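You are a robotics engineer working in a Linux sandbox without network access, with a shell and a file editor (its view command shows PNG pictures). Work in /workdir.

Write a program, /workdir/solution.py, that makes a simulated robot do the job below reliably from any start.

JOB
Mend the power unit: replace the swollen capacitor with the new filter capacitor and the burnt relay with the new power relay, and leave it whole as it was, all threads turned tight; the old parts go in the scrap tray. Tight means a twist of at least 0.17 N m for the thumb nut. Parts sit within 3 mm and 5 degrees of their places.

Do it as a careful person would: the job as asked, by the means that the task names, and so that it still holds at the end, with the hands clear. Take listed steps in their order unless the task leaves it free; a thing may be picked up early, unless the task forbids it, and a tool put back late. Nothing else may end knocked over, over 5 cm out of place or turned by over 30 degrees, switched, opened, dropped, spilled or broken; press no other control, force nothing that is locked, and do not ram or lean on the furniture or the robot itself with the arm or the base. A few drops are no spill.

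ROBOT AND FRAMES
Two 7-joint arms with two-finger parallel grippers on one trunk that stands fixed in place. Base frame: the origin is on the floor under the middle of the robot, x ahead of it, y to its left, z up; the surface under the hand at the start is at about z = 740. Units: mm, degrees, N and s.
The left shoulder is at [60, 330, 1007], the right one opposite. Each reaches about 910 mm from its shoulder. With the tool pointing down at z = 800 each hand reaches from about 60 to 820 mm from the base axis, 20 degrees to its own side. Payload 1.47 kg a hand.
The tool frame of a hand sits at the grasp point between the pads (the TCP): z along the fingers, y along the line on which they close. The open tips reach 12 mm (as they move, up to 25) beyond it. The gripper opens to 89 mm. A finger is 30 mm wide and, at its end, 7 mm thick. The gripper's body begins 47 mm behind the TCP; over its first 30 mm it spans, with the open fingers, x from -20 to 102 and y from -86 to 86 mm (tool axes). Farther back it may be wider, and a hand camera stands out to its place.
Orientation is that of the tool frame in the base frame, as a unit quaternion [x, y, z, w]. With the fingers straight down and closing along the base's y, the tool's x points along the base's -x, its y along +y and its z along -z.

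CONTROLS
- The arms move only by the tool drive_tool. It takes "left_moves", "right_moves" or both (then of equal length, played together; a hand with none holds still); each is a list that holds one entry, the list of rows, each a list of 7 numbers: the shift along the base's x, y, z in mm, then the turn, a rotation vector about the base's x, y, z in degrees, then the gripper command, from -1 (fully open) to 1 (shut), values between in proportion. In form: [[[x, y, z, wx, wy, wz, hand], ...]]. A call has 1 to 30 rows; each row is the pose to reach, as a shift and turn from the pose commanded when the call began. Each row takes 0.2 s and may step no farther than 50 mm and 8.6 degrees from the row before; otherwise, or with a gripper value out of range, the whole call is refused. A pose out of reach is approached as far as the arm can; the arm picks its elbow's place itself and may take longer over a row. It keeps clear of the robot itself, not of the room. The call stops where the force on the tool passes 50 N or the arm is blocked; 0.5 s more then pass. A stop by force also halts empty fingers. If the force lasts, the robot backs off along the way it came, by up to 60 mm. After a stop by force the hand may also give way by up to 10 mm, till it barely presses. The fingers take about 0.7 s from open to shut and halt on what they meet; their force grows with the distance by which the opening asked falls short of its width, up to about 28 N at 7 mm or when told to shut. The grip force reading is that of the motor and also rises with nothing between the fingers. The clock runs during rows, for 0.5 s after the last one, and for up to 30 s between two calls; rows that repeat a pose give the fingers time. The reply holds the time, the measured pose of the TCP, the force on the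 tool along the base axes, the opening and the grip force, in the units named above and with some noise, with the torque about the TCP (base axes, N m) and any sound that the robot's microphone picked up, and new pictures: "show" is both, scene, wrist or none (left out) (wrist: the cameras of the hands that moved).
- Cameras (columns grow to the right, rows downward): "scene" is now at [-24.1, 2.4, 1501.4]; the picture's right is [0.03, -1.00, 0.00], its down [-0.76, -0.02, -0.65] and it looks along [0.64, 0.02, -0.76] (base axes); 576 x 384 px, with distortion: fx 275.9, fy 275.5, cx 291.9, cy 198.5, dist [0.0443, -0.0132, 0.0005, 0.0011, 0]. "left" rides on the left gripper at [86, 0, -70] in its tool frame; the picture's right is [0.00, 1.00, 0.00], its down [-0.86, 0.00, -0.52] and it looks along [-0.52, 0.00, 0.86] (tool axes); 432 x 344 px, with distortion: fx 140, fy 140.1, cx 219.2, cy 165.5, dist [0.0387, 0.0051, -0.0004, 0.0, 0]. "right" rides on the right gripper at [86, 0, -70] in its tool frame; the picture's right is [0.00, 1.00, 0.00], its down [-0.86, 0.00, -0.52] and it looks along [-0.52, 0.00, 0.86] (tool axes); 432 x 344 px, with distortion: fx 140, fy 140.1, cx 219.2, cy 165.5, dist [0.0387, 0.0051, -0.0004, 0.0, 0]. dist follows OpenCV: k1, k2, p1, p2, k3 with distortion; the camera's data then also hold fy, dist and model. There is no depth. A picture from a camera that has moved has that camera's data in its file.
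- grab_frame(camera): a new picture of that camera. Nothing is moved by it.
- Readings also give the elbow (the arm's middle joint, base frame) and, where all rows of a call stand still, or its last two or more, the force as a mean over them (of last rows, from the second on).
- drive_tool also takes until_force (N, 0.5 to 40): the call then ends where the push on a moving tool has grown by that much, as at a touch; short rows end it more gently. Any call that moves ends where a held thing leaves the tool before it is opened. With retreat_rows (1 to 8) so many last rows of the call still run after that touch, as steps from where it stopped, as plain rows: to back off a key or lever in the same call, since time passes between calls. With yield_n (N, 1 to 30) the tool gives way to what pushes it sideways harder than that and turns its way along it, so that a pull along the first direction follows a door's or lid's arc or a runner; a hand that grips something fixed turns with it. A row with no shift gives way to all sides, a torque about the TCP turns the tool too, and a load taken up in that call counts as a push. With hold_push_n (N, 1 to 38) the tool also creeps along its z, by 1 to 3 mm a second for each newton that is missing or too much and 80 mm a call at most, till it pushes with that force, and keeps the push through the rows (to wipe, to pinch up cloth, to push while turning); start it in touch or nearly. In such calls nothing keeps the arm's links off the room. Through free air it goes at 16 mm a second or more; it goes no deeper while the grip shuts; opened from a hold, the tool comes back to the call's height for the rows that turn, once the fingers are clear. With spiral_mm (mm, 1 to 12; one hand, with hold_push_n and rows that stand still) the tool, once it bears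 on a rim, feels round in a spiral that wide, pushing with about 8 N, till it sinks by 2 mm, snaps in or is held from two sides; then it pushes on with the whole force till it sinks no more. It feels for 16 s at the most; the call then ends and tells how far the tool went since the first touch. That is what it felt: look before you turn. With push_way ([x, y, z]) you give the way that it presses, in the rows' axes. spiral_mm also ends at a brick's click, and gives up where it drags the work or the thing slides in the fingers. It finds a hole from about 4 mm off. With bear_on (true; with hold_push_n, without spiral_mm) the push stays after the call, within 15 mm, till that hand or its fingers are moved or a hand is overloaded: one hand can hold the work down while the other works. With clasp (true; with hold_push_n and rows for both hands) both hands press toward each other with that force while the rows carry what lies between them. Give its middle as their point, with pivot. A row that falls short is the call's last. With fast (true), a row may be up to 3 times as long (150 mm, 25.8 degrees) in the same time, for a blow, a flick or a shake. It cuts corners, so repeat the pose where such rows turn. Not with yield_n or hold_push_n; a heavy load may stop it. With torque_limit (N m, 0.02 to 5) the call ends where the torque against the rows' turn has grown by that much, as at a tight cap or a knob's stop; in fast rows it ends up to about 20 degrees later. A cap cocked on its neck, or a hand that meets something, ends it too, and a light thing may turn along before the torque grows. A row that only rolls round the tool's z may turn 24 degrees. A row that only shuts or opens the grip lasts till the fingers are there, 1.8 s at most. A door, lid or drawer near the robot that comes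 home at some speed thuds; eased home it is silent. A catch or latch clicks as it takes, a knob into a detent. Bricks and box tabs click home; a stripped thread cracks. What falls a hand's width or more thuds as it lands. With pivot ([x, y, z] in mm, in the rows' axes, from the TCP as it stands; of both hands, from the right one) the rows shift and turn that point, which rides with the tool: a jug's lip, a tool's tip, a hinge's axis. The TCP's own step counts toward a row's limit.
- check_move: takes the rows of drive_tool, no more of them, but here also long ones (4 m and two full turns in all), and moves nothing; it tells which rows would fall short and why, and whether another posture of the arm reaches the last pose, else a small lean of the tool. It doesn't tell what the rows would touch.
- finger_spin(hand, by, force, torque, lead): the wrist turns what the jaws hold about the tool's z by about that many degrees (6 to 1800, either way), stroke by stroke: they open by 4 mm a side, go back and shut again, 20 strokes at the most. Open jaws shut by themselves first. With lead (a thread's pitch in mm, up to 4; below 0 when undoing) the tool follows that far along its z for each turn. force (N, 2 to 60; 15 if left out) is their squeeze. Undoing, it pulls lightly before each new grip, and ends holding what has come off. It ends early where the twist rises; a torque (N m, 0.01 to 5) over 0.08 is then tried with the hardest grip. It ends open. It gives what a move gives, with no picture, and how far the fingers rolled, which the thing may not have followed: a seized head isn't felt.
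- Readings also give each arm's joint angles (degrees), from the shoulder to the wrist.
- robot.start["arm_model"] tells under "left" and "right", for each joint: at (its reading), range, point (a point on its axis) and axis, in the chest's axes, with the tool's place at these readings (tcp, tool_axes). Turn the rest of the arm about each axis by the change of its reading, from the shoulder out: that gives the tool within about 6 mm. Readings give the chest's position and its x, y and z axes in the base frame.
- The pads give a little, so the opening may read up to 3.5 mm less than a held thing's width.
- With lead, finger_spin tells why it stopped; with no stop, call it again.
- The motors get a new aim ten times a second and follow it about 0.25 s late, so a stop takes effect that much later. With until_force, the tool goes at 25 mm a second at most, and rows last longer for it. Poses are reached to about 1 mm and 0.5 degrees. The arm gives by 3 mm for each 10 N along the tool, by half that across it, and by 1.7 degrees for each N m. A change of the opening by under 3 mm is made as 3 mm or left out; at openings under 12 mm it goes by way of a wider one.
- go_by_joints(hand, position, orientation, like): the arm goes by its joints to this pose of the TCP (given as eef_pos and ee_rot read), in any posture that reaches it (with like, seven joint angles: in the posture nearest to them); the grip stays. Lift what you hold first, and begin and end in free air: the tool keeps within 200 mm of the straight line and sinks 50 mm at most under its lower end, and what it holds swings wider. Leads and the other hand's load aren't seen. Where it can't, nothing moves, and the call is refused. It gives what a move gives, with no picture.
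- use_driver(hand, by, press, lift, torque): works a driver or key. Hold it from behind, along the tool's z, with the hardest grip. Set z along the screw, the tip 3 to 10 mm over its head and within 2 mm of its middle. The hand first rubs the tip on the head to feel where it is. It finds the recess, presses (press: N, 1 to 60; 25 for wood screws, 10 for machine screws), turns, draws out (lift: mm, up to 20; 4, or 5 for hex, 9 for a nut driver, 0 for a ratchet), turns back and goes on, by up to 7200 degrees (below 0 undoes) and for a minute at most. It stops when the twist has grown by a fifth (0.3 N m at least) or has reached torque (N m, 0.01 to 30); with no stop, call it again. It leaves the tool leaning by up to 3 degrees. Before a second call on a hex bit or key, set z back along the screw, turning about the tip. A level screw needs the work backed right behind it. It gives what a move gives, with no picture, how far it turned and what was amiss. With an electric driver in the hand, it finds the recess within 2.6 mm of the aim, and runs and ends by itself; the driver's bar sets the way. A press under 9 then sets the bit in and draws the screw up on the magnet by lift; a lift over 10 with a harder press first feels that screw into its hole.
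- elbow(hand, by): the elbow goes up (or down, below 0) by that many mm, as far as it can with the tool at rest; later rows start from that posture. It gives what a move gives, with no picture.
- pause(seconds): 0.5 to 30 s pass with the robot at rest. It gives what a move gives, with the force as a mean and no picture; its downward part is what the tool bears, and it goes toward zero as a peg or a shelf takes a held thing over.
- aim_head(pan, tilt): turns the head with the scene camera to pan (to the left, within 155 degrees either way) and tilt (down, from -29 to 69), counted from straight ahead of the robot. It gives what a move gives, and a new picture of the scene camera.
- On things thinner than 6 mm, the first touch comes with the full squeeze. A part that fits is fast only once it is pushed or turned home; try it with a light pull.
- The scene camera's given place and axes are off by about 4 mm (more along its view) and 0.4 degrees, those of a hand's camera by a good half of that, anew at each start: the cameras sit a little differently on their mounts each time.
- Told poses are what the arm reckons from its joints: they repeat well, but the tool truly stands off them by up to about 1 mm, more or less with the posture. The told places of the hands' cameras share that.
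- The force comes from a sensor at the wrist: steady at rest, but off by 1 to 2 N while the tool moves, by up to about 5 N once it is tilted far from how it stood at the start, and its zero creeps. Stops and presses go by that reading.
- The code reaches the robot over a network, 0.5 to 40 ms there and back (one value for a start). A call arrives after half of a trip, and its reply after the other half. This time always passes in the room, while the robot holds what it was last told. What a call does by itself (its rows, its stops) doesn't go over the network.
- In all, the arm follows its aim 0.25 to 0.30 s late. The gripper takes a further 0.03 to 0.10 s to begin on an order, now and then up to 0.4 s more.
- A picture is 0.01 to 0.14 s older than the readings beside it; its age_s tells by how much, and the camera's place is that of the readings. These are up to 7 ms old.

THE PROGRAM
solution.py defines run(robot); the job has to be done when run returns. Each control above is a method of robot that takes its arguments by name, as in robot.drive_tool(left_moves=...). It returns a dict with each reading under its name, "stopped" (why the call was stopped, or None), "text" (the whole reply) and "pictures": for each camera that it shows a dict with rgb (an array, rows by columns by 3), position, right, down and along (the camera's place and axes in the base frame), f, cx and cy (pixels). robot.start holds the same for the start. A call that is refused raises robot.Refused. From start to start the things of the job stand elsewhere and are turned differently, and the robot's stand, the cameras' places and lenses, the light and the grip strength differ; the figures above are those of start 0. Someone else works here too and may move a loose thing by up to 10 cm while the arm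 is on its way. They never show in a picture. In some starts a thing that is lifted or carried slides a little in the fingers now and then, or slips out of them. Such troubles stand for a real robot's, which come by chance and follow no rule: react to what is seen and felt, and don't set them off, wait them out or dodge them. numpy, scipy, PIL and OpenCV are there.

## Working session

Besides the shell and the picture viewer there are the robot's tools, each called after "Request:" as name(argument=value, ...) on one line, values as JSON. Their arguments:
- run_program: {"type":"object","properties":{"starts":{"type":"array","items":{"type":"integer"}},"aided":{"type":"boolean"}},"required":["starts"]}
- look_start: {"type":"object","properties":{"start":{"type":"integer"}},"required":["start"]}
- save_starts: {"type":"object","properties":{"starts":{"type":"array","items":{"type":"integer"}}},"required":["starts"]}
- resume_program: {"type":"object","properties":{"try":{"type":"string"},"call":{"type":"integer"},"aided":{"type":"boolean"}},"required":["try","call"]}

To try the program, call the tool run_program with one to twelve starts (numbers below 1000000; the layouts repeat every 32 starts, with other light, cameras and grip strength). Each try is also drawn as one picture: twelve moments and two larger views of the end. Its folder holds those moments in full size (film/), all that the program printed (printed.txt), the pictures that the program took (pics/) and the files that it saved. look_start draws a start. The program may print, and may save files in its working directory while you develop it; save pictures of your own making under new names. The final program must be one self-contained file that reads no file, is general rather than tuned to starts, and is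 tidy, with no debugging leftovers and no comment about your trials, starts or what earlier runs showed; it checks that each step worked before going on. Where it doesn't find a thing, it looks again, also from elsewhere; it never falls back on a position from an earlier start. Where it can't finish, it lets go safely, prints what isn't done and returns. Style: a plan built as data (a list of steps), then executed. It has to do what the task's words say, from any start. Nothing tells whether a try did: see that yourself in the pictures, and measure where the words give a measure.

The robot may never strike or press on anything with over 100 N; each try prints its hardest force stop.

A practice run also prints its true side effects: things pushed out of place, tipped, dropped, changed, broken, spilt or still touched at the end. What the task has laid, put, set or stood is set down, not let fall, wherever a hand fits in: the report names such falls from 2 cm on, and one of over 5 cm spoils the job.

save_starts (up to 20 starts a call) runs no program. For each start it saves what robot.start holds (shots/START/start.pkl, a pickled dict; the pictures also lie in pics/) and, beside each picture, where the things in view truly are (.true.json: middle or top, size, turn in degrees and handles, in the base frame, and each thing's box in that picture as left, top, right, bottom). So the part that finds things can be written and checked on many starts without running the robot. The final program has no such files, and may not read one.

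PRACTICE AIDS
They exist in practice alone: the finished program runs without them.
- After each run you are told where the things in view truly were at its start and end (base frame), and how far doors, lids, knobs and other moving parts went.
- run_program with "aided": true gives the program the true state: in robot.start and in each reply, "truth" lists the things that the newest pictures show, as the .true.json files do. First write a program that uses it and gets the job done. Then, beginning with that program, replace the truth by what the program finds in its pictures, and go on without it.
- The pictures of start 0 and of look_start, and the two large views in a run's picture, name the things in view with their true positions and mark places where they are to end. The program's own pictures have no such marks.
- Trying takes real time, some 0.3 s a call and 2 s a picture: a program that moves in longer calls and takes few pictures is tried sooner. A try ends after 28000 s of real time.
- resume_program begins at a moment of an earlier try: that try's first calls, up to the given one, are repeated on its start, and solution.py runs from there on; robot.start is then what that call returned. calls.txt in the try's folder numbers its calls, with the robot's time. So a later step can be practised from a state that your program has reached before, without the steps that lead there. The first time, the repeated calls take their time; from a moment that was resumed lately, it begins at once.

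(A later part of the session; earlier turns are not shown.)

```bash
cd /workdir; cat dev/src/30_arm.py
```

```text
# ---------------------------------------------------------------- moving an arm

# Low things that aren't looked for, such as the spares holder, count as a layer on the table.
LOW_CLUTTER, CLUTTER = 10.0, 18.0
SWAYS = (8, 3, 0)


class Arm:
    """One arm: its latest readings, and moves that keep it clear of the room."""

    LINK_MARGIN = 18.0

    def __init__(self, rig, side):
        self.rig, self.side = rig, side
        self.chain = Chain(rig.reply, side)
        self.aim = self.pose
        self.command = -1.0
        self.held = None
        self.mounts, self.barred = [], []

    def _reading(self, name):
        return self.rig.reply[f"{self.side}_{name}"]

    @property
    def pose(self):
        pose = shift(*self._reading("eef_pos"))
        pose[:3, :3] = Rot.from_quat(self._reading("ee_rot")).as_matrix()
        return pose

    @property
    def joints(self):
        return np.array(self._reading("joint angles"))

    @property
    def width(self):
        return self._reading("width")

    @property
    def force(self):
        return np.array(self.rig.reply.get(f"{self.side}_mean force", self._reading("force")))

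    @property
    def torque(self):
        return np.array(self._reading("ft_torque"))

    @property
    def other(self):
        return self.rig.left if self.side == "right" else self.rig.right

    @property
    def parked(self):
        return apart(self.aim, self.rig.home(self)) < 1

    def view_of(self, picture):
        """The view of a picture just taken. Pictures with the open, empty hand also tell how the camera sits."""
        if self.width > OPEN - 3 and len(self.mounts) < 6:
            self.mounts.append(find_mount(picture, self.width))
        mounts, shares = map(np.array, zip(*self.mounts))
        return View(picture, self.pose, self.width, np.average(mounts, 0, (shares + 0.01) ** 8)).without_hand()

    def look(self):
        self.rest(1)
        return self.view_of(self.rig.robot.grab_frame(camera=self.side)["pictures"][self.side])

    def move(self, *goals, step=30.0, hold=0, **options):
        """Go straight from pose to pose. Tells why the move was stopped, or None."""
        poses = [pose for a, b in zip((self.aim,) + goals, goals) for pose in poses_between(a, b, step, 7.5)]
        while poses:
            now, poses = poses[:24], poses[24:]
            rows = [[*(pose - self.aim)[:3, 3], *rotvec(pose @ inv(self.aim)), self.command] for pose in now]
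            rows += rows[-1:] * (0 if poses else hold)
            stopped = self.rig.call("drive_tool", **{self.side + "_moves": [np.array(rows).tolist()]}, **options)
            if stopped and "row's line" in stopped:
                way = (now[-1] - self.aim)[:3, 3]
                share = np.clip((self.pose - self.aim)[:3, 3] @ way / max(way @ way, 1e-9), 0, 1)
                self.aim = shift(*way * share) @ self.aim
            elif stopped or any("out of reach" in key for key in self.rig.reply):
                self.aim = self.pose
                stopped = stopped or "out of reach"
            else:
                self.aim = at_height(now[-1], self.pose[2, 3]) if "hold_push_n" in options else now[-1]
            if stopped:
                return stopped
        return None

    def go(self, goal, step=30.0, hold=0):
        """A straight move through free air."""
        self._check(self.move(goal, step=step, hold=hold))

    def _check(self, stopped):
        self.rig.check_holds()
        if stopped:
            raise Slipped(f"the {self.side} hand was stopped: {stopped}")

    def feel(self, goal, force=4.0, step=5.0):
        """Go toward a pose till something is touched. Tells how many mm of the way were left."""
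        stopped = self.move(goal, step=step, until_force=force)
        self._check(stopped and "force on the tool changed" not in stopped and stopped)
        return float(np.linalg.norm((goal - self.pose)[:3, 3])) if stopped else 0.0

    def rest(self, rows=3):
        """Stand still for a moment, which gives the force as a mean."""
        self.move(self.aim, hold=rows - 1)

    def steady_force(self):
        self.rest()
        return self.force

    def open(self, width=OPEN):
        self.command = float(np.clip(1 - 2 * width / OPEN, -1, 1))
        for rows in (1, 3):
            if abs(self.width - width) > 2.5:
                self.rest(rows)
        if self.held:
            self.held.seen, self.held.holder, self.held = self.held.pose, None, None

    def shut(self):
        self.command = 1.0
        self.move(self.aim)
        self.rest(2)
        return self.width

    def hold(self, piece, pose=None, purpose="use"):
        """Note that the piece, at this pose, is now in this hand, where the fingers have centred it."""
        piece.up = piece.tipped(self.pose) if purpose == "tip" else piece.top if pose is None else UP
        middle = piece.bounds[0].pose
        grip = inv(self.pose) @ (piece.pose if pose is None else pose) @ middle
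        grip = aligning(grip[:3, :3] @ piece.face_toward(grip[1, :3]), (0, 1, 0)) @ grip
        grip[1, 3] = 0
        piece.grip, piece.holder, piece.purpose, self.held = grip @ inv(middle), self, purpose, piece
        piece.fitted, piece.fell, piece.balked, piece.close_views = False, piece.fell and purpose != "use", False, []

    def grips(self, piece):
        return -4.5 < self.width - piece.width < 4

    def spin(self, **options):
        stopped = self.rig.call("finger_spin", hand=self.side, **options)
        self.aim = self.pose
        self.command = 1.0 if self._reading("gripper_force") > 8 else 1 - 2 * self.width / OPEN
        return stopped or ""

    def balls(self, width=None):
        """Balls in the tool frame that cover the hand with what it holds, or else the empty hand at this opening."""
        balls = hand_balls(self.width if width is None else width)
        if width is not None or not self.held:
            return balls
        pose, half = self.held.bounds[0]
        filling = itertools.product(*(np.linspace(6 - reach, reach - 6, int(reach / 9) + 1) for reach in half))
        points = np.vstack([carry(pose, list(filling)), [(0, y, 6 - self.held.pins) for y in (-5, 5)]])
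        return np.vstack([balls, np.c_[carry(self.held.grip, points), np.full(len(points), 7)]])

    def hand_gap(self, poses, boxes, width=None):
        """How far the hand stays from the boxes at these tool poses."""
        balls = self.balls(width)
        return (distance_to(boxes, np.array([carry(pose, balls[:, :3]) for pose in poses])) - balls[:, 3]).min()

    def above(self, pose):
        """The lowest pose straight above this one in which the hand and its load are clear of the things."""
        boxes, poses = self.rig.obstacles(floor=LOW_CLUTTER), [raised(pose, up) for up in range(0, 120, 4)]
        return next((each for each in poses if self.hand_gap([each], boxes) > 8), poses[-1])

    def _padded_balls(self, postures, width=None):
        """The middles and radii of balls that cover the arm, with a margin, and the hand with its load."""
        middles, radii = self.chain.balls(postures, self.balls(width))
        return middles, radii + self.LINK_MARGIN * (np.arange(len(radii)) < LINKS)

    def _gaps(self, paths, boxes, width=None, shun_other=True):
        """How far the links and the hand stay from the boxes and the other arm, for each posture of these paths."""
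        middles, radii = self._padded_balls(paths.reshape(-1, 7), width)
        gaps = np.minimum(distance_to(boxes, middles), self.other.distance(middles) if shun_other else 1e4) - radii
        return np.minimum.reduceat(gaps, [0, LINKS], 1).reshape(*paths.shape[:2], 2)

    def distance(self, points):
        """How far these points are from this arm as it stands, less a margin."""
        middles, radii = self.chain.balls(self.joints, self.balls())
        between = cdist(points.reshape(-1, 3), middles[0, radii > 5.8]) - radii[radii > 5.8]
        return between.min(-1).reshape(points.shape[:-1]) - 8

    def _merits(self, firsts, poses, width=None):
        """How well each posture for the first pose suits straight moves through the others."""
        way = [pose for a, b in zip(poses, poses[1:]) for pose in poses_between(a, b, 25, 10)]
        paths = self.chain.follow(firsts, [poses[0]] + way)
        middles, radii = self._padded_balls(paths.reshape(-1, 7))
        gap = distance_to(self.rig.obstacles(floor=0), middles[:, :LINKS]) - radii[:LINKS]
        gap = np.minimum(gap.reshape(len(paths), -1).min(1),
                         self._gaps(paths, self.rig.room(), width, self.other.parked).min((1, 2)))
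        play, bend = self.chain.play(paths).min(1), paths[..., 3].min(1)
        merit = (np.minimum(gap, 30) + np.minimum(play, 25) + 0.6 * np.minimum(np.abs(paths[..., 5]).min(1), 25)
                 + np.minimum(bend, 55) - 0.25 * np.abs(firsts[:, 2])
                 - 0.08 * np.abs(firsts[:, 4]) - 0.02 * np.abs(firsts - self.joints).sum(1))
        return np.where((gap > 0) & (play > 7) & (bend > 35), merit, -np.inf)

    def postures_for(self, poses, width=None):
        """Postures for the first pose from which the others can be reached in straight moves, best first."""
        firsts = self.chain.postures(poses[0], self.joints)
        merits = self._merits(firsts, poses, width) if len(firsts) else np.zeros(0)
        order = np.argsort(-merits)[:np.isfinite(merits).sum()]
        return firsts[order], merits[order]

    def reaches(self, *poses, width=None):
        is_barred = any(np.abs((poses[0] - pose) * (20, 20, 20, 1)).max() < 5 for pose in self.barred)
        return not is_barred and len(self.postures_for(poses, width)[0]) > 0

    def fits(self, poses, margin, width=None, floor=0.0):
        """Whether the hand has room at these poses, and the arm can go straight from one to the next."""
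        boxes = self.rig.room() + self.rig.obstacles(floor=floor)
        return self.hand_gap(poses, boxes, width) > margin and self.reaches(*poses, width=width)

    def leads_through(self, *poses):
        """Whether straight moves lead through these poses from the posture that the arm has now."""
        return bool(np.isfinite(self._merits(self.joints[None], [self.aim, *poses])[0]))

    def _free(self, paths, boxes):
        """Which paths of postures keep away from the boxes and the other arm, as far as their ends allow."""
        gaps, along = self._gaps(paths, boxes), np.linspace(0, 1, paths.shape[1])[:, None]
        needed = np.minimum(gaps[:, :1] - 2 + 15 * along, gaps[:, -1:] - 2 + 15 * (1 - along))
        needed = np.minimum(needed, (-8, 5) if self.held else (8, 12))
        return (gaps >= needed).all((1, 2)) & (gaps[:, -1] > -8).all(1)

    def _route(self, goal, boxes, spread):
        """Postures that lead to the goal posture, with a detour of this spread, and come near nothing; or None."""
        start, halfway = self.joints, (self.joints + goal) / 2

        def paths(vias, count):
            return np.concatenate([np.linspace(start, vias, count), np.linspace(vias, goal, count)]).swapaxes(0, 1)

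        vias = halfway + spread * self.rig.random.normal(size=(60 if spread else 1, 7))
        is_high = self.chain.forward(vias)[0][:, 2, 3] > TABLE + 40
        vias = vias[self._free(paths(vias, 10), boxes) & (self.chain.play(vias) > 3) & is_high]
        for via in sorted(vias, key=lambda each: np.linalg.norm(each - halfway)):
            if self._free(paths(via[None], 60), boxes)[0]:
                return [via, goal] if spread else [goal]
        return None

    def _kept_low(self, postures, boxes, sway):
        """Bend the way through these postures so that the load stays low and far from the table's edges.

        That is where a fall does least harm. The way sways aside by so many steps at most.
        Gives the postures of the bent way, and its poses.
        """
        stations = np.clip(np.arange(-4, len(postures) + 4), 0, len(postures) - 1)
        postures = postures[stations]
        poses, (balls, radii) = self.chain.forward(postures)[0], self._padded_balls(postures)
        middles = (poses @ self.held.grip @ self.held.bounds[0].pose)[:, :3, 3]
        course = np.linspace(middles[0], middles[-1], stations[-1] + 1)[stations]
        wrists = poses[:, :3, 3] - 290 * poses[:, :3, 2] - self.chain.points[0]
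        stretch = max(*np.linalg.norm(wrists[[0, -1]], axis=1), 690)
        across = unit_vector(np.cross(UP, course[-1] - course[0] + (0, 1e-3, 0)))
        offsets = np.array([14 * out * across + 10 * up * UP for out in range(-sway, sway + 1) for up in range(-7, 11)])
        steps = cdist(offsets, offsets)
        steps, home = np.where(steps < 18, np.hypot(steps, 12), np.inf), np.abs(offsets).sum(1).argmin()
        total, came = np.where(np.arange(len(offsets)) == home, 0, np.inf), []
        for station in range(1, len(stations)):
            spots = course[station] + offsets
            risk = np.maximum(spots[:, 2] - TABLE, 1) * (1 + (140 / np.maximum(self.rig.inland(spots), 20)) ** 2)
            options = total + steps * risk[:, None]
            came.append(options.argmin(1))
            total, shifts = options.min(1), spots - middles[station]
            live = np.isfinite(total) & (spots[:, 2] > TABLE)
            outer = balls[station, 6:] + shifts[live, None]
            gaps = (np.minimum(distance_to(boxes, outer), self.other.distance(outer)) - radii[6:]).min(1)
            excess = np.linalg.norm(wrists[station] + shifts[live], axis=1) - stretch
            total[live] += 300 * (np.maximum(12 - gaps, 0) ** 2 + np.maximum(excess, 0) ** 2)
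            total[~live] = np.inf
        nodes = [home]
        for before in reversed(came):
            nodes.insert(0, before[nodes[0]])
        bends = offsets[nodes]
        bends[1:-1] = (bends[:-2] + 2 * bends[1:-1] + bends[2:]) / 4
        poses[:, :3, 3] += course + bends - middles
        return self.chain.follow(postures, [poses] * 4)[:, -1], list(poses)

    def _low_route(self, goal, boxes, sway):
        """Postures that lead to the goal posture while the load stays low, or None."""
        postures, _ = self._kept_low(np.linspace(self.joints, goal, 25), boxes, sway)
        for stride in (4, 2):
            route = postures[::stride]
            path = np.vstack([np.linspace(a, b, 4) for a, b in zip(route, route[1:])])
            if self.chain.play(route[1:]).min() > 3 and self._free(path[None], boxes)[0]:
                return list(route[1:])
        return None

    def _direct_way(self, poses, winding, boxes, least):
        """Poses that lead to the first of these by plain moves and end in a posture of at least this merit, or None.

        On top of the shortest turn, the hand rolls by the winding on its way.
        """
        way = [self.aim] + poses_between(self.aim, poses[0], 15, 6, 60 if winding else 1)
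        way = [pose @ turn(z=roll) for pose, roll in zip(way, np.linspace(0, winding, len(way)))]
        path = self.chain.follow(self.joints, way)
        if self.chain.play(path).min() < 6 or not self._merits(path[:, -1], poses) > least:
            return None
        if not self.held or len(way) == 2:
            return poses[:1] if self._free(path, boxes)[0] else None
        for sway in SWAYS:
            way = self._kept_low(path[0, ::2 if winding else 1], boxes, sway)[1][1:-1] + poses[:1]
            bent = self.chain.follow(self.joints, [self.aim] + way)
            if self.chain.play(bent).min() > 6 and self._free(bent, boxes) and self._merits(bent[:, -1], poses) > least:
                return way
        return None

    def travel(self, pose, then=(), onward=()):
        """Go to a pose in free air, in a posture that suits the straight moves then to come and, if it can, onward."""
        poses = [pose, *then, *onward] if onward and self.reaches(pose, *then, *onward) else [pose, *then]
        boxes = self.rig.room() + self.rig.obstacles(floor=LOW_CLUTTER if self.held else CLUTTER)
        for _ in range(3):
            goals, merits = self.postures_for(poses)
            least = max(merits, default=-1e3) - (60 if self.held else 14)
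            windings = (0, 360, -360) if self.held else (0,)
            way = next(filter(None, (self._direct_way(poses, winding, boxes, least) for winding in windings)), None)
            if way:
                return self._check(self.move(*way, step=40))
            detours = sorted(itertools.product(zip(goals[:8], merits), (0, 8, 16, 28, 40)),
                             key=lambda each: 0.2 * each[1] - each[0][1])
            routes = itertools.chain((self._low_route(goal, boxes, sway) for goal in goals[:12:3] for sway in SWAYS
                                      if self.held),
                                     (self._route(goal, boxes, spread) for (goal, _), spread in detours))
            route = next(filter(None, routes), None)
            if route and self._follow(route, pose):
                return None
        self.barred.append(pose)
        raise Slipped(f"the {self.side} arm has no free way to {np.round(pose[:3, 3])}")

    def _follow(self, route, end):
        """Go through the postures of a route in short legs. Tells whether the robot took them all."""
        for target in route:
            start = self.joints
            legs = int(np.ceil(np.max(np.abs(target - start) / [25, 20, 30, 25, 60, 40, 120]) + 1e-6))
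            for leg in range(1, legs + 1):
                posture = start + (target - start) * leg / legs
                pose = end if leg == legs and target is route[-1] else self.chain.forward(posture)[0][0]
                try:
                    stopped = self.rig.call("go_by_joints", hand=self.side, position=pose[:3, 3].tolist(),
                                            orientation=Rot.from_matrix(pose[:3, :3]).as_quat().tolist(),
                                            like=posture.tolist())
                except self.rig.robot.Refused:
                    return False
                self.aim = self.pose if stopped else pose
                self._check(stopped)
        return True
```

```bash
cd /workdir; cat dev/src/40_rig.py
```

```text
# ---------------------------------------------------------------- knowing where things are

ON_THE_LEVEL = (3, 3, 0.6, 0.3, 0.3, 5)
ASKEW = (3, 3, 3, 7, 7, 3)
IN_HAND = np.array([5, 0.4, 5, 0.6, 7, 0.6])
FOUND = 0.75


class Rig:
    """The robot, and what it knows of the things on the table."""

    def __init__(self, robot):
        self.robot, self.reply = robot, robot.start
        self.left, self.right = Arm(self, "left"), Arm(self, "right")
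        self.random = np.random.default_rng(0)
        self.table, self.overview, self.taken, self.scrap = None, [], [], np.zeros((0, 3))
        self.unit = unit = Thing("power unit", UNIT, "yellow", 40, UNIT.solids + FITTINGS)
        self.tray = Thing("scrap tray", TRAY, "red", 100, yaws=range(0, 180, 15))
        self.poster = Thing("poster", POSTER, "not table", 100, yaws=range(-40, 41, 10))
        capacitor = dict(extent=(30, 30, 36), unit=unit, home=shift(31, 0, 37), depth=22, pins=PINS, is_round=True)
        relay = dict(extent=(26, 26, 30), unit=unit, home=shift(-31, 0, 37), depth=22, pins=PINS)
        self.pieces = {piece.name: piece for piece in (
            Piece("thumb nut", NUT, "brass", (22, 22, 13), unit, shift(z=83), True, 11, is_round=True),
            Piece("guard", GUARD, "slotted", (116, 56, 56), unit, shift(z=BASE_TOP), True, 24),
            Piece("swollen capacitor", OLD_CAPACITOR, "brown", fitted=True, **capacitor),
            Piece("burnt relay", OLD_RELAY, "brown", fitted=True, **relay),
            Piece("filter capacitor", CAPACITOR, "blue", fitted=False, **capacitor),
            Piece("power relay", RELAY, "orange", fitted=False, **relay))}
        self.things = [unit, self.tray, self.poster, *self.pieces.values()]

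    def call(self, name, **arguments):
        self.reply = getattr(self.robot, name)(**arguments)
        return self.reply["stopped"]

    def check_holds(self):
        for arm in (self.left, self.right):
            piece = arm.held
            if piece and not arm.grips(piece):
                piece.recalled, piece.fell = piece.pose, True
                piece.seen, piece.holder, arm.held = None, None, None
                raise Slipped(f"the {piece.name} slipped out of the {arm.side} hand")

    def room(self):
        """Boxes for the wall on the table's left, the bench on its right and the poster at its back."""
        (front, _), (right, left) = self.table
        poster = self.poster.boxes() or [box(LEVEL, (front + 380, front + 700), (right, left), (0, 1010))]
        return poster + [box(LEVEL, (-1000, 1500), (left + 40, left + 500), (0, 2200)),
                         box(LEVEL, (front - 220, 1500), (right - 1000, right - 50), (0, 855))]

    def obstacles(self, but=None, floor=CLUTTER):
        """Boxes for the table, with so much clutter on it, and for all that stands there."""
        return [box(LEVEL, *self.table, (TABLE - 40, TABLE + floor))] + [
            each for thing in self.things if thing is not but and not thing.holder for each in thing.boxes()]

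    def _settle(self, thing, pose, views, rough=True):
        """Fit a level thing to the views from a rough or a nearly right pose. Gives the pose and a score of up to 2."""
        frame = inv(thing.pose if thing is self.unit and thing.pose is not None else pose)
        others = [each for other in self.things if other is not thing for each in other.boxes(frame)]
        shape = thing.shape + Shape([], [], [], others)
        if rough:
            pose = seek(shape, pose, views, ON_THE_LEVEL, rounds=6)[0]
        if thing.shape is CAPACITOR:
            rolled = pose @ np.array([turn(z=angle) for angle in range(0, 360, 8)])
            rolled = rolled[likeness(shape, rolled, views).argmax()]
            shape, pose = thing.shape + Shape([], [], [], others).placed(inv(rolled) @ pose), rolled
        pose, share = snap(shape, pose, views, ON_THE_LEVEL)
        sunk = TABLE - 0.5 - carry(pose, shape.edges[:, 0])[:, 2].min()
        colours = min(likeness(shape, pose, views)[0], 3 * share)
        return pose, share + colours - 0.08 * max(sunk, 0) * isinstance(thing, Piece)

    def _masked(self, views, things, above=0.0):
        """The views without what these things hide, as far as they stand out over that level."""
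        boxes = [each for thing in things for each in thing.boxes() if corners(each)[:, 2].max() > above + 1]
        return [view.without_boxes(boxes) for view in views]

    def _surfaces(self, thing):
        """Where a thing may rest: ranges of x and y, and a level."""
        x, y = self.table
        yield (self.unit.middle[0] + 80, x[1]) if thing is self.poster else x, y, TABLE
        if thing.fell:
            is_scrap = thing.pins and not thing.is_new
            for support in [self.unit, self.pieces["guard"]] + [self.tray] * (not is_scrap):
                if support is not thing and support.pose is not None:
                    x, y, z = corners(support.boxes()[0]).T
                    yield (x.min(), x.max()), (y.min(), y.max()), z.max()

    def spot(self, thing, views, near=None):
        """Look for a thing in these views, everywhere or near a point. Tells whether it is there."""
        is_piece, tries = isinstance(thing, Piece), []
        others = [other for other in self.things if other is not thing]
        views = self._masked(views, [other for other in others if other.holder])
        rivals = [other for other in others if not other.fitted or thing is not self.unit]
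        rests = thing.rests if thing.fell or (is_piece and thing.pins) else thing.rests[:1]
        for x, y, level in self._surfaces(thing):
            if near is not None:
                x, y = (np.clip((at - 135, at + 135), *ends) for at, ends in zip(near, (x, y)))
            unhidden = self._masked(views, rivals, level)
            for rest in rests:
                count = 6 if len(rests) == 1 else 2 if abs(rest[2, 2]) > 0.7 else 4
                tries += search(thing, rest, count, unhidden, x, y, level)
        if thing.fell:
            tries += [raised(thing.place, by) for by in (0, 6)]
        fits = [self._settle(thing, pose, views) for pose in tries]
        if is_piece and fits:
            best = sorted(fits, key=lambda fit: -fit[1])[:5 if len(rests) > 1 else 2]
            spread = (thing.size / 9, thing.size / 9, 2, 0, 0, 400 / thing.size)
            fits += [self._settle(thing, trace(thing.shape, pose, views, spread), views, False) for pose, _ in best]
        if thing.fell:
            best, _ = max(fits, key=lambda fit: fit[1])
            fits += [self._settle(thing, pose, views, False) for pose in thing.look_alikes(best)]
        if thing.pose is not None:
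            thing.recalled = thing.pose
            last = thing.pose if is_piece else flat(*thing.pose[:2, 3], yaw=heading(thing.pose[:3, 0]))
            fits += [self._settle(thing, shift(x, y) @ last, views, False) for x, y in circle(2, 5)]
            fits += [self._settle(thing, pose, views) for pose in thing.look_alikes(last)]
            fits += [self._settle(thing, trace(thing.shape, last, views, (5, 5, 0, 0, 0, 3)), views, False)]
        if thing.shape is GUARD and thing.pose is not None:  # From many sides it looks much the same either way up.
            fits = [(pose, score + 0.07 * (pose[:3, 2] @ thing.pose[:3, 2] > 0.7)) for pose, score in fits]
        fits = [fit for fit in fits if self.inland(carry(fit[0], thing.bounds[0].pose[:3, 3])) > -15]
        pose, score = max(fits, key=lambda fit: fit[1], default=(None, 0.0))
        if score <= FOUND:
            thing.seen = None
            return False
        if thing.shape in (GUARD, TRAY) and thing.recalled is not None and pose[:3, 0] @ thing.recalled[:3, 0] < 0:
            pose = pose @ turn(z=180)  # Both its ends look alike.
        thing.seen = pose
        if thing.fell and pose[2, 2] > 0.95 and np.linalg.norm((pose - thing.place)[:3, 3] * (1, 1, 0.4)) < 6:
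            thing.fitted = True
        return True

    def refine_by_sockets(self, view):
        """Correct the unit's place by its empty sockets alone."""
        views = self._masked([view], [piece for piece in self.pieces.values() if piece.holder or piece.fitted])
        pose, share = snap(SOCKETS + Shape([], [], [], UNIT.solids), self.unit.pose, views, (1.5, 1.5, 0, 0, 0, 0))
        if share > 0.6:
            self.unit.seen = pose

    def regrip(self, arm, view):
        """Measure how the piece sits in the hand."""
        arm.held.grip = inv(arm.pose) @ self.held_pose(arm.held, view)

    def held_pose(self, piece, *views):
        """The pose of a held piece, which may have slid or tipped. Views from the other hand come second.

        A new part may even swing round, as the left hand holds it by one end. Then it has to be taken afresh.
        """
        tool, spread = piece.holder.pose, IN_HAND + (0, 1.1 * (len(views) > 1), 0, 0, 0, 0)
        pose = trace(piece.shape, piece.pose, views, spread, tool)
        off_centre = np.linalg.norm(carry(inv(tool), piece.middle) - (0, 0, 12)) > 13
        if not (piece.is_new and piece.holder is self.left and off_centre):
            return pose

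        def merit(each):
            return np.mean([agreement(piece.shape, each, view) for view in views])

        pin_end = shift(*-carry(piece.grip, 5 * UP)) @ piece.grip
        swings = np.array([tool @ shift(x, 0, z) @ turn(y=angle) @ pin_end
                           for angle in range(15, 346, 15) for x in range(-18, 19, 4) for z in range(4, 29, 4)])
        best = swings[np.argsort(-likeness(piece.shape, swings, views))[:18:3]]
        swung = max((trace(piece.shape, each, views, spread, tool) for each in best), key=merit)
        if merit(swung) < merit(pose) + 0.27:
            return pose
        piece.grip, piece.purpose = inv(tool) @ swung, "move"
        piece.up = -piece.grip[2, :3]
        raise Slipped(f"the {piece.name} has swung round between the fingers")

    def on_table(self, x, y, z=0.0):
        """The point that lies so far from the middle of the table's front edge."""
        (front, _), sides = self.table
        return np.array([front + x, np.mean(sides) + y, TABLE + z])

    def inland(self, points):
        """How far these points are from the nearest edge of the table."""
        low, high = np.array(self.table).T
        return np.minimum(points[..., :2] - low, high - points[..., :2]).min(-1)

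    def home(self, arm):
        """The pose in which a hand is out of the way and overlooks the table."""
        return over(*self.on_table(0, 200 if arm is self.left else -330, 320))

    def park(self, arm):
        if not arm.held and arm.width < OPEN - 3:
            arm.open()
        if not arm.parked:
            arm.travel(self.home(arm))

    def overviews(self):
        """Views of the whole table: first from where the hands park, then from elsewhere."""
        for arm in (self.right, self.left):
            self.park(arm)
        self.overview = [self.left.look(), self.right.look()]
        yield self.overview
        for forward, outward, yaw in ((150, -120, 0), (200, 0, 50), (280, -100, -50), (-60, -100, 0)):
            for arm, side in ((self.left, 1), (self.right, -1)):
                pose = shift(forward, side * outward, -20) @ self.home(arm) @ turn(z=side * yaw)
                if arm.hand_gap([pose], self.room()) > 15 and arm.reaches(pose):
                    arm.travel(pose)
                    yield [arm.look()]
                    self.park(arm)

    def look_at(self, arm, point, distance, yaws=range(0, 360, 45)):
        """Go and take a picture of a point from close by. Gives the view, or None if the hand can't get there."""
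        boxes, poses = self.room() + self.obstacles(), []
        for lean in (0, LEAN):
            above = shift(*point) @ turn(y=-lean) @ shift(z=distance)
            poses += sorted((above @ over(0, 0, 0, yaw) @ shift(x=back) for back in (0, 50) for yaw in yaws),
                            key=lambda pose: np.linalg.norm(rotvec(pose @ inv(arm.aim))) + 2 * apart(pose, above))
        self.park(arm.other)
        for pose in poses:
            if arm.hand_gap([pose], boxes) > 12 and arm.reaches(pose):
                if not arm.held:
                    arm.open()
                arm.travel(pose)
                return arm.look()
        return None

    def _close_views(self, x, y):
        """Views of a spot on the table from opposite sides."""
        for yaws in ((0, 45, -45), (180, 135, -135), (90, -90)):
            arms = (self.left, self.right) if y > self.unit.middle[1] - 150 else (self.right, self.left)
            view = next(filter(None, (self.look_at(arm, (x, y, TABLE), 180, yaws) for arm in arms)), None)
            if view:
                yield [view]

    def find(self, thing):
        """Make sure that the thing's place is known. Look where it last was, then everywhere, then round the unit."""
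        if thing is not self.unit:
            self.find(self.unit)
        if thing.pose is not None:
            return
        searches = [self.overviews()]
        if thing is not self.unit and thing.recalled is not None:
            searches = [self._close_views(*thing.recalled[:2, 3]), *searches, self._close_views(*self.unit.middle[:2])]
        if not any(self.spot(thing, views) for views in itertools.chain(*searches)):
            raise Failed(f"the {thing.name} is nowhere to be seen")

    def measure(self, thing, view):
        """Measure a thing's pose in a close view. Tells how far off it was."""
        before = thing.middle
        if not self.spot(thing, [view], before):
            raise Slipped(f"the {thing.name} isn't where it was")
        off = float(np.linalg.norm(thing.middle - before))
        if isinstance(thing, Piece) and (thing.is_new or thing.fell) and not thing.fitted:
            thing.close_views = thing.close_views[-1:] * (off < 15) + [view]
            guesses = [thing.seen, *thing.leanings(view.eye)] if thing.shape is GUARD else [thing.seen]
            fits = [trace(thing.shape, pose, thing.close_views, ASKEW) for pose in guesses]
            thing.seen = max(fits, key=lambda pose: agreement(thing.shape, pose, view) + 0.05 * (pose is fits[0]))
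        return off

    def inspect(self, arm, thing, distance=125.0):
        """Go and measure a thing from close by. Gives the view, or None if the hand can't get there."""
        self.find(thing)
        view = self.look_at(arm, thing.middle, distance)
        if view:
            self.measure(thing, view)
        return view

    def free_poses(self, piece, wish, yaws):
        """Poses in which the piece would rest on bare table with room round it, the most wished for first."""
        (front, back), (right, left) = self.table
        points, found = grid((front + 10, back), (right + 10, left - 10), TABLE, 5), []
        bare = np.max([view.shows("table", points) for view in self.overview], 0) > 0.1
        bare &= distance_to(self.obstacles(piece, floor=-30) + self.room() + self.taken, points + 8 * UP) > 8
        middle, half = piece.bounds[0]
        for rank, yaw in enumerate(yaws):
            pose, footprint = piece.resting(0, 0, TABLE, yaw), np.zeros((45, 45), np.uint8)
            outline = corners(Box(pose @ middle, np.maximum(half + 14, 40)))[:, 1::-1] / 5 + 22
            cv2.fillConvexPoly(footprint, cv2.convexHull(outline.round().astype(np.int32)), 1)
            roomy = cv2.erode(bare.astype(np.uint8), footprint, borderType=cv2.BORDER_CONSTANT, borderValue=0)
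            spare = 5 * cv2.distanceTransform(roomy, cv2.DIST_L2, 3)[::3, ::3]
            found += [(np.linalg.norm(spot - wish) + 15 * rank - 6 * min(extra, 30), shift(*spot) @ pose)
                      for spot, extra in zip(points[::3, ::3, :2][spare > 0], spare[spare > 0])]
        return [pose for _, pose in sorted(found, key=lambda each: each[0])]
```

```bash
cd /workdir; cat dev/src/50_skills.py
```

```text
# ---------------------------------------------------------------- picking up and setting down

STAND_OFF = 55.0
HOVER = TABLE + 160.0


def withdraw(arm):
    """Let go of anything that isn't properly held, and back away from the work."""
    if arm.held:
        return arm.move(arm.above(arm.aim), step=8)
    if arm.command > 0.9:
        arm.open(min(arm.width + 16, OPEN))
    near = arm.hand_gap([arm.aim], arm.rig.obstacles()) < 25 or apart(arm.aim, arm.other.aim) < 120
    back = arm.aim @ shift(z=-50 * near)
    return arm.move(back, raised(back, max(HOVER - back[2, 3], 0)), step=15)


def onward(piece):
    """The tool pose over the piece's place to which it is carried for use, as a list."""
    return [raised(piece.place, 60) @ piece.head_grasp()]


def choose_grasp(rig, arm, piece, purpose):
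    """The handiest grasp that has room and is in reach: its tool pose, opening and purpose; or None."""
    boxes, found = rig.room() + rig.obstacles(piece, floor=0), []

    def cost(grasp):
        return grasp[0] + 0.05 * np.linalg.norm(rotvec(grasp[1] @ inv(FINGERS_DOWN)))

    for _, tool in sorted(piece.grasps(purpose), key=cost):
        way = [tool @ shift(z=-back) for back in (STAND_OFF, STAND_OFF / 2, 0)]
        opening = next((piece.width + play for play in (24, 18, 12)
                        if arm.hand_gap(way, boxes, piece.width + play) > 1), None)
        if opening:
            found.append((tool, opening, purpose) if arm.reaches(*way, width=opening) else None)
            goes_on = purpose == "use" and piece.is_round and not piece.pins
            if len(found) > 25 or found[-1] and (not goes_on or arm.reaches(*way, *onward(piece))):
                break
    return found[-1] or next(filter(None, found), None) if found else None


def pick_up(rig, arm, piece, purposes):
    """Lift a loose piece, whose pose is known, for the first of these purposes for which the hand can get at it."""
    for looks in range(7):
        grasp = next(filter(None, (choose_grasp(rig, arm, piece, purpose) for purpose in purposes)), None)
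        if piece.fitted or not grasp:
            return
        tool, opening, purpose = grasp
        ready = tool @ shift(z=-STAND_OFF)
        if apart(ready, arm.aim) < 8 and np.linalg.norm(rotvec(ready @ inv(arm.aim))) < 10:
            break
        arm.open(opening)
        arm.travel(ready, [tool], onward(piece) * (not piece.pins))
        if rig.measure(piece, arm.look()) < 2 and looks > 1 and not piece.fitted:
            break
    else:
        raise Slipped(f"the {piece.name} can't be made out well enough")
    arm.go(ready)
    short = arm.feel(tool)
    if short > 0.7 * piece.span(piece.top):
        raise Slipped(f"the {arm.side} hand met something on its way to the {piece.name}")
    arm.shut()
    if not arm.grips(piece):
        raise Slipped(f"the {arm.side} hand missed the {piece.name}")
    arm.hold(piece, purpose=purpose if short < 7 else "move")  # A shallow hold will only do for laying it better.
    arm.go(arm.above(arm.aim), step=8)
    if piece.is_new:
        rig.regrip(arm, arm.look())


def drag_clear(rig, piece):
    """Draw a piece away from what hems it in, with the shut fingers of either hand on its top."""
    middle, half = piece.middle, piece.span(piece.top) / 2
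    top = middle + UP * (half + piece.pins * (piece.top[2] < -0.5) + tip_reach(0))
    boxes = rig.room() + rig.obstacles(piece, floor=0)
    walls = [each for each in boxes if corners(each)[:, 2].max() > middle[2] - half + 6]

    def room(bearing):
        spots = middle + np.outer((8, 20, 35), turn(z=bearing)[:3, 0])
        return np.minimum(distance_to(walls, spots), rig.inland(spots)).sum()

    for bearing in sorted(range(0, 360, 15), key=room, reverse=True)[:5]:
        for arm, lean, ahead, yaw in itertools.product((rig.left, rig.right), (0, LEAN), (-8, 0, 5), (0, 180, 90, -90)):
            way = turn(z=bearing)[:3, 0]
            start = shift(*top + ahead * way) @ turn(y=-lean) @ over(0, 0, 0, bearing + yaw)
            poses = [raised(start, 40), start, shift(*36 * way) @ start]
            if arm.hand_gap(poses, boxes, 0) > 1 and arm.reaches(*poses, width=0):
                rig.park(arm.other)
                arm.shut()
                arm.travel(poses[0], poses[1:])
                if arm.feel(raised(start, -10), force=2, step=3):
                    arm.move(shift(*36 * way) @ arm.aim, step=3, hold_push_n=2, push_way=[0, 0, -1])
                return arm.go(raised(arm.aim, 40), step=8)
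    raise Slipped(f"neither hand can get at the {piece.name}")


def set_down(rig, arm, pose):
    """Lower the held piece to this pose till it rests, let go and lift the hand.

    If it touches down too early, something may be in the way. If it does so elsewhere too, it is just held askew.
    """
    piece = arm.held
    tool = pose @ inv(piece.grip)
    arm.travel(arm.above(tool), [tool])
    short = arm.feel(raised(tool, -16), force=3, step=3)
    if short < 2 or short > 27 and not piece.balked:
        piece.balked = True
        rig.taken.append(box(pose, (-10, 10), (-10, 10), (-20, 20)))
        arm.go(arm.above(arm.aim), step=8)
        rig.regrip(arm, arm.look())
        raise Slipped(f"the {piece.name} didn't come to rest where it should")
    arm.move(arm.pose)
    arm.open(piece.width + 16)
    piece.fell = piece.fell or short > 27
    arm.go(raised(arm.aim, 70), step=15)


def lay_aside(rig, arm, wish=(100, 50), yaw=0, turns=(0, 30, -30, 60, -60, 90, -90, 120, -120, 150, -150, 180)):
    """Set the held piece down on bare table near the wished spot, at this yaw or else one of these turns off it.

    At yaw 0 it is as on the unit or, if it lies, has the end by which it is taken next toward the robot.
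    """
    piece = arm.held
    boxes = rig.room() + rig.obstacles(floor=-10)
    ahead = (1, 0, 0) if abs(piece.up[2]) > 0.5 else UP if piece.pins else -UP
    ahead = heading(piece.resting(0, 0, 0, 0)[:3, :3] @ ahead)
    poses = rig.free_poses(piece, rig.on_table(*wish)[:2], [yaw + each - ahead for each in turns])
    for is_open_to, choice in ((arm.leads_through, poses[:90:2]), (arm.reaches, poses[:600:3] + poses[600::23])):
        for pose in choice:
            way = [raised(pose, up) @ inv(piece.grip) for up in (70, 0)]
            if arm.hand_gap(way, boxes, piece.width + 16) > 1 and is_open_to(*way):
                return set_down(rig, arm, pose)
    raise Failed(f"there is no free spot for the {piece.name}")


def approach(rig, arm, thing, tool_for, height):
    """Bring a hand over its place at a thing, and measure the thing and the hand's load from there. Gives the view."""
    rig.park(arm.other)
    for _ in range(4):
        rig.find(thing)
        tool = tool_for()
        swings = [shift(*tool[:3, 3]) @ turn(z=yaw) @ shift(*-tool[:3, 3]) @ tool for yaw in (-15, 15)]
        arm.travel(arm.above(raised(tool, height)), [tool], swings)
        view = arm.look()
        if arm.held:
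            rig.regrip(arm, view)
        if rig.measure(thing, view) < 10:
            return view
    raise Slipped(f"the {thing.name} can't be made out well enough")


def take_out(rig, arm, piece):
    """Grip a piece that sits on the unit, spin it loose if it is the nut, and draw it straight up."""
    def tool():
        return piece.place @ piece.head_grasp()

    arm.open()
    approach(rig, arm, rig.unit, tool, 55)
    arm.open(piece.width + 20)
    arm.go(raised(tool(), piece.depth + 12))
    if arm.feel(tool()) > 3:
        raise Slipped(f"the {arm.side} hand met something on its way to the {piece.name}")
    arm.shut()
    if not arm.grips(piece):
        piece.seen, piece.fitted = None, not piece.fell
        raise Slipped(f"the {arm.side} hand missed the {piece.name}")
    if piece.name == "thumb nut" and not any("come off" in arm.spin(by=-1800, lead=-0.5) for _ in range(8)):
        raise Slipped("the thumb nut doesn't come off")
    arm.hold(piece, arm.pose @ inv(piece.head_grasp()))
    arm.go(raised(arm.aim, 14), step=3)
    arm.go(arm.above(arm.aim), step=8)


def fetch(rig, arm, piece):
    """Get a piece into this hand for use. If the hand can't take it as it lies, lay it better first."""
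    for yaw in (0, 0, 90, -90, 180, 0):
        rig.find(piece)
        for hand, purposes in ((arm, ("use", "tip", "move")), (arm.other, ("tip", "move"))):
            if not (piece.holder or piece.fitted) and rig.inspect(hand, piece):
                pick_up(rig, hand, piece, purposes)
        if piece.fitted:
            return take_out(rig, rig.right if piece.pins else rig.left, piece)
        if not piece.holder:
            drag_clear(rig, piece)
        elif piece.purpose == "use":
            return None
        else:
            lay_aside(rig, piece.holder, (100, 50 if arm is rig.left else -250), yaw)
    raise Slipped(f"the {piece.name} won't come to lie well")


# ---------------------------------------------------------------- from hand to hand

def taking_pose(part, pose):
    """The right hand's pose for taking the offered part by its head, as deep as the left hand allows; or None."""
    left = part.holder
    theirs, ours = hand_balls(part.width), np.vstack([hand_balls(part.width + play) for play in (0, 10, 22)])
    for depth in np.arange(21.0, 9.0, -0.5):
        tool = pose @ part.head_grasp(depth)
        between = np.linalg.norm(carry(tool, ours[:, :3])[:, None] - carry(left.pose, theirs[:, :3]), axis=-1)
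        if (between - ours[:, 3:] - theirs[:, 3]).min() > 2:
            return tool
    return None


def offer(rig, part, angles, preferred=()):
    """Hold the part low with its head toward the right hand, which must be able to take it at any of these angles."""
    left, right = rig.left, rig.right
    level = turn(x=180) @ aligning(-part.grip[:3, 2], (1, 0, 0))
    level = shift(*-carry(level @ part.grip, part.bounds[0].pose[:3, 3])) @ level
    choice = itertools.product((55, 75, 100, 130, 170), (120, 100), (-30, 30, -90, 90), (90, 70, 110, 50), (35, 20))
    tools = [shift(*rig.on_table(x, y, z)) @ turn(z=bearing) @ turn(y=dip) @ level for z, x, y, bearing, dip in choice]
    for tool in [*preferred, *tools]:
        ways = [[tool @ part.grip @ turn(z=angle) @ part.head_grasp(depth) for depth in (-15, 21)] for angle in angles]
        if (right.hand_gap(sum(ways, []), rig.obstacles(floor=0), part.width + 22) > 8
                and left.fits([tool, tool @ shift(z=-50)], 8, floor=LOW_CLUTTER)
                and all(right.reaches(*way, width=part.width + 22) for way in ways)):
            if tool is not left.aim:
                rig.park(right)
                left.travel(tool, [tool @ shift(z=-50)])
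            return right.open(part.width + 22)
    raise Slipped(f"there is no room to pass the {part.name} from hand to hand")


def read_key(rig, part, views):
    """Turn the held part's frame so that its key mark is at -y. Tells whether the last view shows that mark."""
    pose = rig.held_pose(part, *views) if len(views) > 1 else part.pose
    angle = (read_stripe if part.is_round else read_label)(views[-1], pose)
    if angle is not None and part.is_round:
        fine, _ = snap(part.shape, pose @ turn(z=angle), views[-1:], (0.3, 0.3, 0.1, 0.1, 0.1, 5), pose)
        angle = rotvec(inv(pose) @ fine)[2]
    if angle is not None:
        part.grip, part.up = part.grip @ turn(z=angle), carry(turn(z=-angle), part.up)
    return angle is not None


def find_key(rig, part):
    """Look at the offered part from here and there till its key mark shows. Gives the last view of each hand."""
    views = [rig.left.look()]
    rig.regrip(rig.left, views[0])
    if part.is_round:
        angles = (60, -60, 120, -120, 180, 0, 90, -90, 150, -150, 30, -30)
        viewpoints = [over(0, 0, part.length + 40, 90 + angle) for angle in angles]
    else:
        viewpoints = [turn(z=angle) @ part.head_grasp(depth) for depth in (-15, -35) for angle in (0, 90, -90, 180)]
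    viewpoints = (part.pose @ each for each in viewpoints if rig.right.fits([part.pose @ each], 8))
    while not read_key(rig, part, views):
        viewpoint = next(viewpoints, None)
        if viewpoint is None:
            part.purpose = "move"
            raise Slipped(f"the {part.name}'s key mark can't be made out")
        rig.right.travel(viewpoint)
        views[1:] = [rig.right.look()]
    return views


def hand_over(rig, part):
    """The right hand takes the part from the left one by its head, with the key mark under one finger."""
    left, right = rig.left, rig.right
    offer(rig, part, (0, 90, 180, 270))
    views = find_key(rig, part)
    offer(rig, part, (0,), preferred=[left.aim])
    if apart(views[0].tool, left.pose) > 3:
        views = [left.look()]
        rig.regrip(left, views[0])
    right.travel(part.pose @ part.head_grasp(-15), [part.pose @ part.head_grasp(21)], onward(part))
    if apart(views[-1].tool, right.pose) > 3:
        views[1:] = [right.look()]
    pose = rig.held_pose(part, *views)
    tool = taking_pose(part, pose)
    if tool is None:
        withdraw(right)
        rig.park(right)
        lay_aside(rig, left)
        raise Slipped(f"too little of the {part.name} stands out of the left hand")
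    right.go(shift(*26 * pose[:3, 2]) @ tool)
    if right.feel(tool) > 3:
        raise Slipped(f"the right hand met something on its way to the {part.name}")
    right.shut()
    if not right.grips(part):
        raise Slipped(f"the right hand missed the {part.name}")
    left.open(part.width + 22)
    right.hold(part, pose)
    left.go(left.aim @ shift(z=-50))
    rig.park(left)


# ---------------------------------------------------------------- fitting pieces to the unit

LIGHT_PUSH = dict(hold_push_n=4, push_way=[0, 0, -1])


class Seating:
    """Feeling a held piece into its place. Offsets are (x, y, yaw) from that place; heights are over the seat."""

    def __init__(self, rig, piece):
        arm = piece.holder
        self.arm, self.piece = arm, piece
        view = approach(rig, arm, rig.unit, lambda: self.tool(0), 35 if piece.pins else 20)
        if piece.pins:
            rig.refine_by_sockets(view)
        if self.height > 45:
            arm.go(self.tool(self.height))
            arm.go(self.tool(25), step=10)
            rig.regrip(arm, arm.look())
        self.zero, self.slack, self.clear, self.offset = arm.steady_force(), arm.torque, 17.0, (0, 0, 0)

    def tool(self, height, offset=(0, 0, 0)):
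        x, y, yaw = offset
        return self.piece.place @ flat(x, y, height, yaw) @ inv(self.piece.grip)

    @property
    def height(self):
        return (self.piece.pose - self.piece.place)[2, 3]

    @property
    def yaw(self):
        return rotvec(inv(self.piece.place) @ self.piece.pose)[2]

    def turned(self, by):
        """The tool's aim, turned about the piece's upright axis."""
        axis = shift(*self.piece.pose[:3, 3])
        return axis @ turn(z=by) @ inv(axis) @ self.arm.aim

    def touch(self, offset):
        """Come down at this offset till the piece bears on something with a light push. Gives its height."""
        lifted = raised(self.arm.aim, max(self.clear - self.height, 0))
        self.arm.move(lifted, self.tool(self.clear, offset), step=8)
        if not self.arm.feel(self.tool(-4, offset), force=3, step=2) or self.height > 15:
            raise Slipped(f"the {self.piece.name} didn't meet the unit where it should")
        if not self.piece.pins:
            self.arm.move(self.arm.aim, hold=5, **LIGHT_PUSH)
        self.clear = max(self.height + 4, 11)
        return self.height

    def sweep(self, yaw):
        """Turn the piece toward this yaw under a light push. Gives the yaw at which it catches, or None."""
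        turns = np.linspace(0, yaw - self.yaw, int(abs(yaw - self.yaw) / 1.25) + 2)[1:]
        stopped = self.arm.move(*map(self.turned, turns), torque_limit=0.06, **LIGHT_PUSH)
        self.arm.rig.check_holds()
        return self.yaw if stopped else None

    def let_go(self):
        self.arm.move(self.arm.pose)
        self.arm.open(self.piece.width + 16)
        self.piece.fitted = True
        self.arm.go(at_height(self.arm.aim, HOVER), step=15)


def find_slots(seating):
    """Turn a part to and fro on its socket, here and there, till its pins are caught from both sides."""
    swing = 20 if seating.piece.is_round else 6
    for x, y in ((0, 0), (2, 0), (-2, 0), (0, 1.6), (0, -1.6), (4, 0), (-4, 0)):
        seating.touch((x, y, swing / 2))
        low, high = seating.sweep(-swing), seating.sweep(swing)
        if low is None and high is not None:
            low = seating.sweep(-swing)
        if None not in (low, high) and high - low < 10:
            return seating.arm.move(seating.turned((low + high) / 2 - seating.yaw), hold=2)
    raise Slipped(f"the {seating.piece.name} found no way into its socket")


def plug(rig, part):
    """Feel the part's pins into the socket, push it home and try it with a light pull."""
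    seating, arm = Seating(rig, part), part.holder
    part.purpose = "move"  # Should this fail, the part is laid down and taken afresh.
    find_slots(seating)
    entered = seating.height
    for _ in range(24):
        force, twist = arm.force - seating.zero, (arm.torque - seating.slack)[2]
        if "snap" in str(rig.reply.get("heard")) or force[2] > 32:
            break
        arm.move(shift(*0.3 * force[:2], -1.5) @ seating.turned(10 * twist), hold=2)
    seated = seating.height
    arm.move(raised(arm.pose, 2.5), step=3, hold=3)
    if seated > entered - 4.5 or seating.height > seated + 2:
        raise Slipped(f"the {part.name} didn't snap home")
    seating.let_go()


def thread_on_stud(seating, step):
    """Touch the stud's top beside the piece's hole, then feel about till the piece sinks lower than that."""
    top = seating.touch((0, 5, 0))
    for x, y in sorted(grid((-3, 4), (-2, 3), 0, 1).reshape(-1, 3)[:, :2], key=lambda at: at @ (at * (1, 1.5))):
        if seating.touch((step * x, step * y, 0)) < top - 1:
            return step * x, step * y
    raise Slipped(f"the {seating.piece.name} found no way onto the stud")


def cover(rig, guard):
    """Feel the guard over the stud, then turn it a little till it drops over its pegs."""
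    seating = Seating(rig, guard)
    x, y = thread_on_stud(seating, 1.6)
    for yaw in (1.5, -1.5, 3, -3, 4.5, -4.5, None):
        if seating.height < 2:
            return seating.let_go()
        if yaw:
            seating.clear = seating.height + 2
            seating.touch((x, y, yaw))
    raise Slipped("the guard won't go down over its pegs")


# The nut is tight at 0.17 N m; this leaves a margin for the noise of the wrist's sensor.
FIRM_TWIST = 0.215


def bears_twist(arm, nut):
    """Turn the nut on slowly, and tell whether it comes to bear a firm twist.

    The turn is a long one, since the fingers slip from corner to corner of the nut before they bite.
    """
    start, slack = arm.aim, arm.torque[2]
    arm.shut()
    limit = max(FIRM_TWIST + slack - arm.torque[2], 0.05)
    stopped = arm.grips(nut) and arm.move(*[start @ turn(z=2.0 * row) for row in range(1, 25)], torque_limit=limit)
    arm.open(nut.width + 16)
    arm.go(start)
    return "torque grew" in str(stopped)


def height_over_seat(arm, nut):
    """Touch the nut's top with shut fingers, and tell how far it stands over its seat. They end open round it."""
    grasp = at_height(arm.aim, (nut.place @ nut.head_grasp())[2, 3])
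    on_top = raised(grasp, nut.depth + tip_reach(0) - tip_reach(nut.width))
    arm.go(raised(on_top, 12))
    arm.shut()
    short = arm.feel(raised(on_top, -5), force=3, step=2)
    arm.go(raised(on_top, 12))
    arm.open(nut.width + 16)
    arm.go(grasp, step=8)
    return short - 5


def tighten(arm, nut):
    """Run the nut down its thread, and make sure that it is down and tight."""
    if not any("twist" in arm.spin(by=1800, lead=1, torque=FIRM_TWIST) for _ in range(6)):
        raise Slipped("the thumb nut doesn't take its thread")
    if height_over_seat(arm, nut) > 2.5:
        raise Slipped("the thumb nut jams before it is down")
    if not any(bears_twist(arm, nut) for _ in range(5)):
        raise Failed("the fingers slip on it before it is tight")
```

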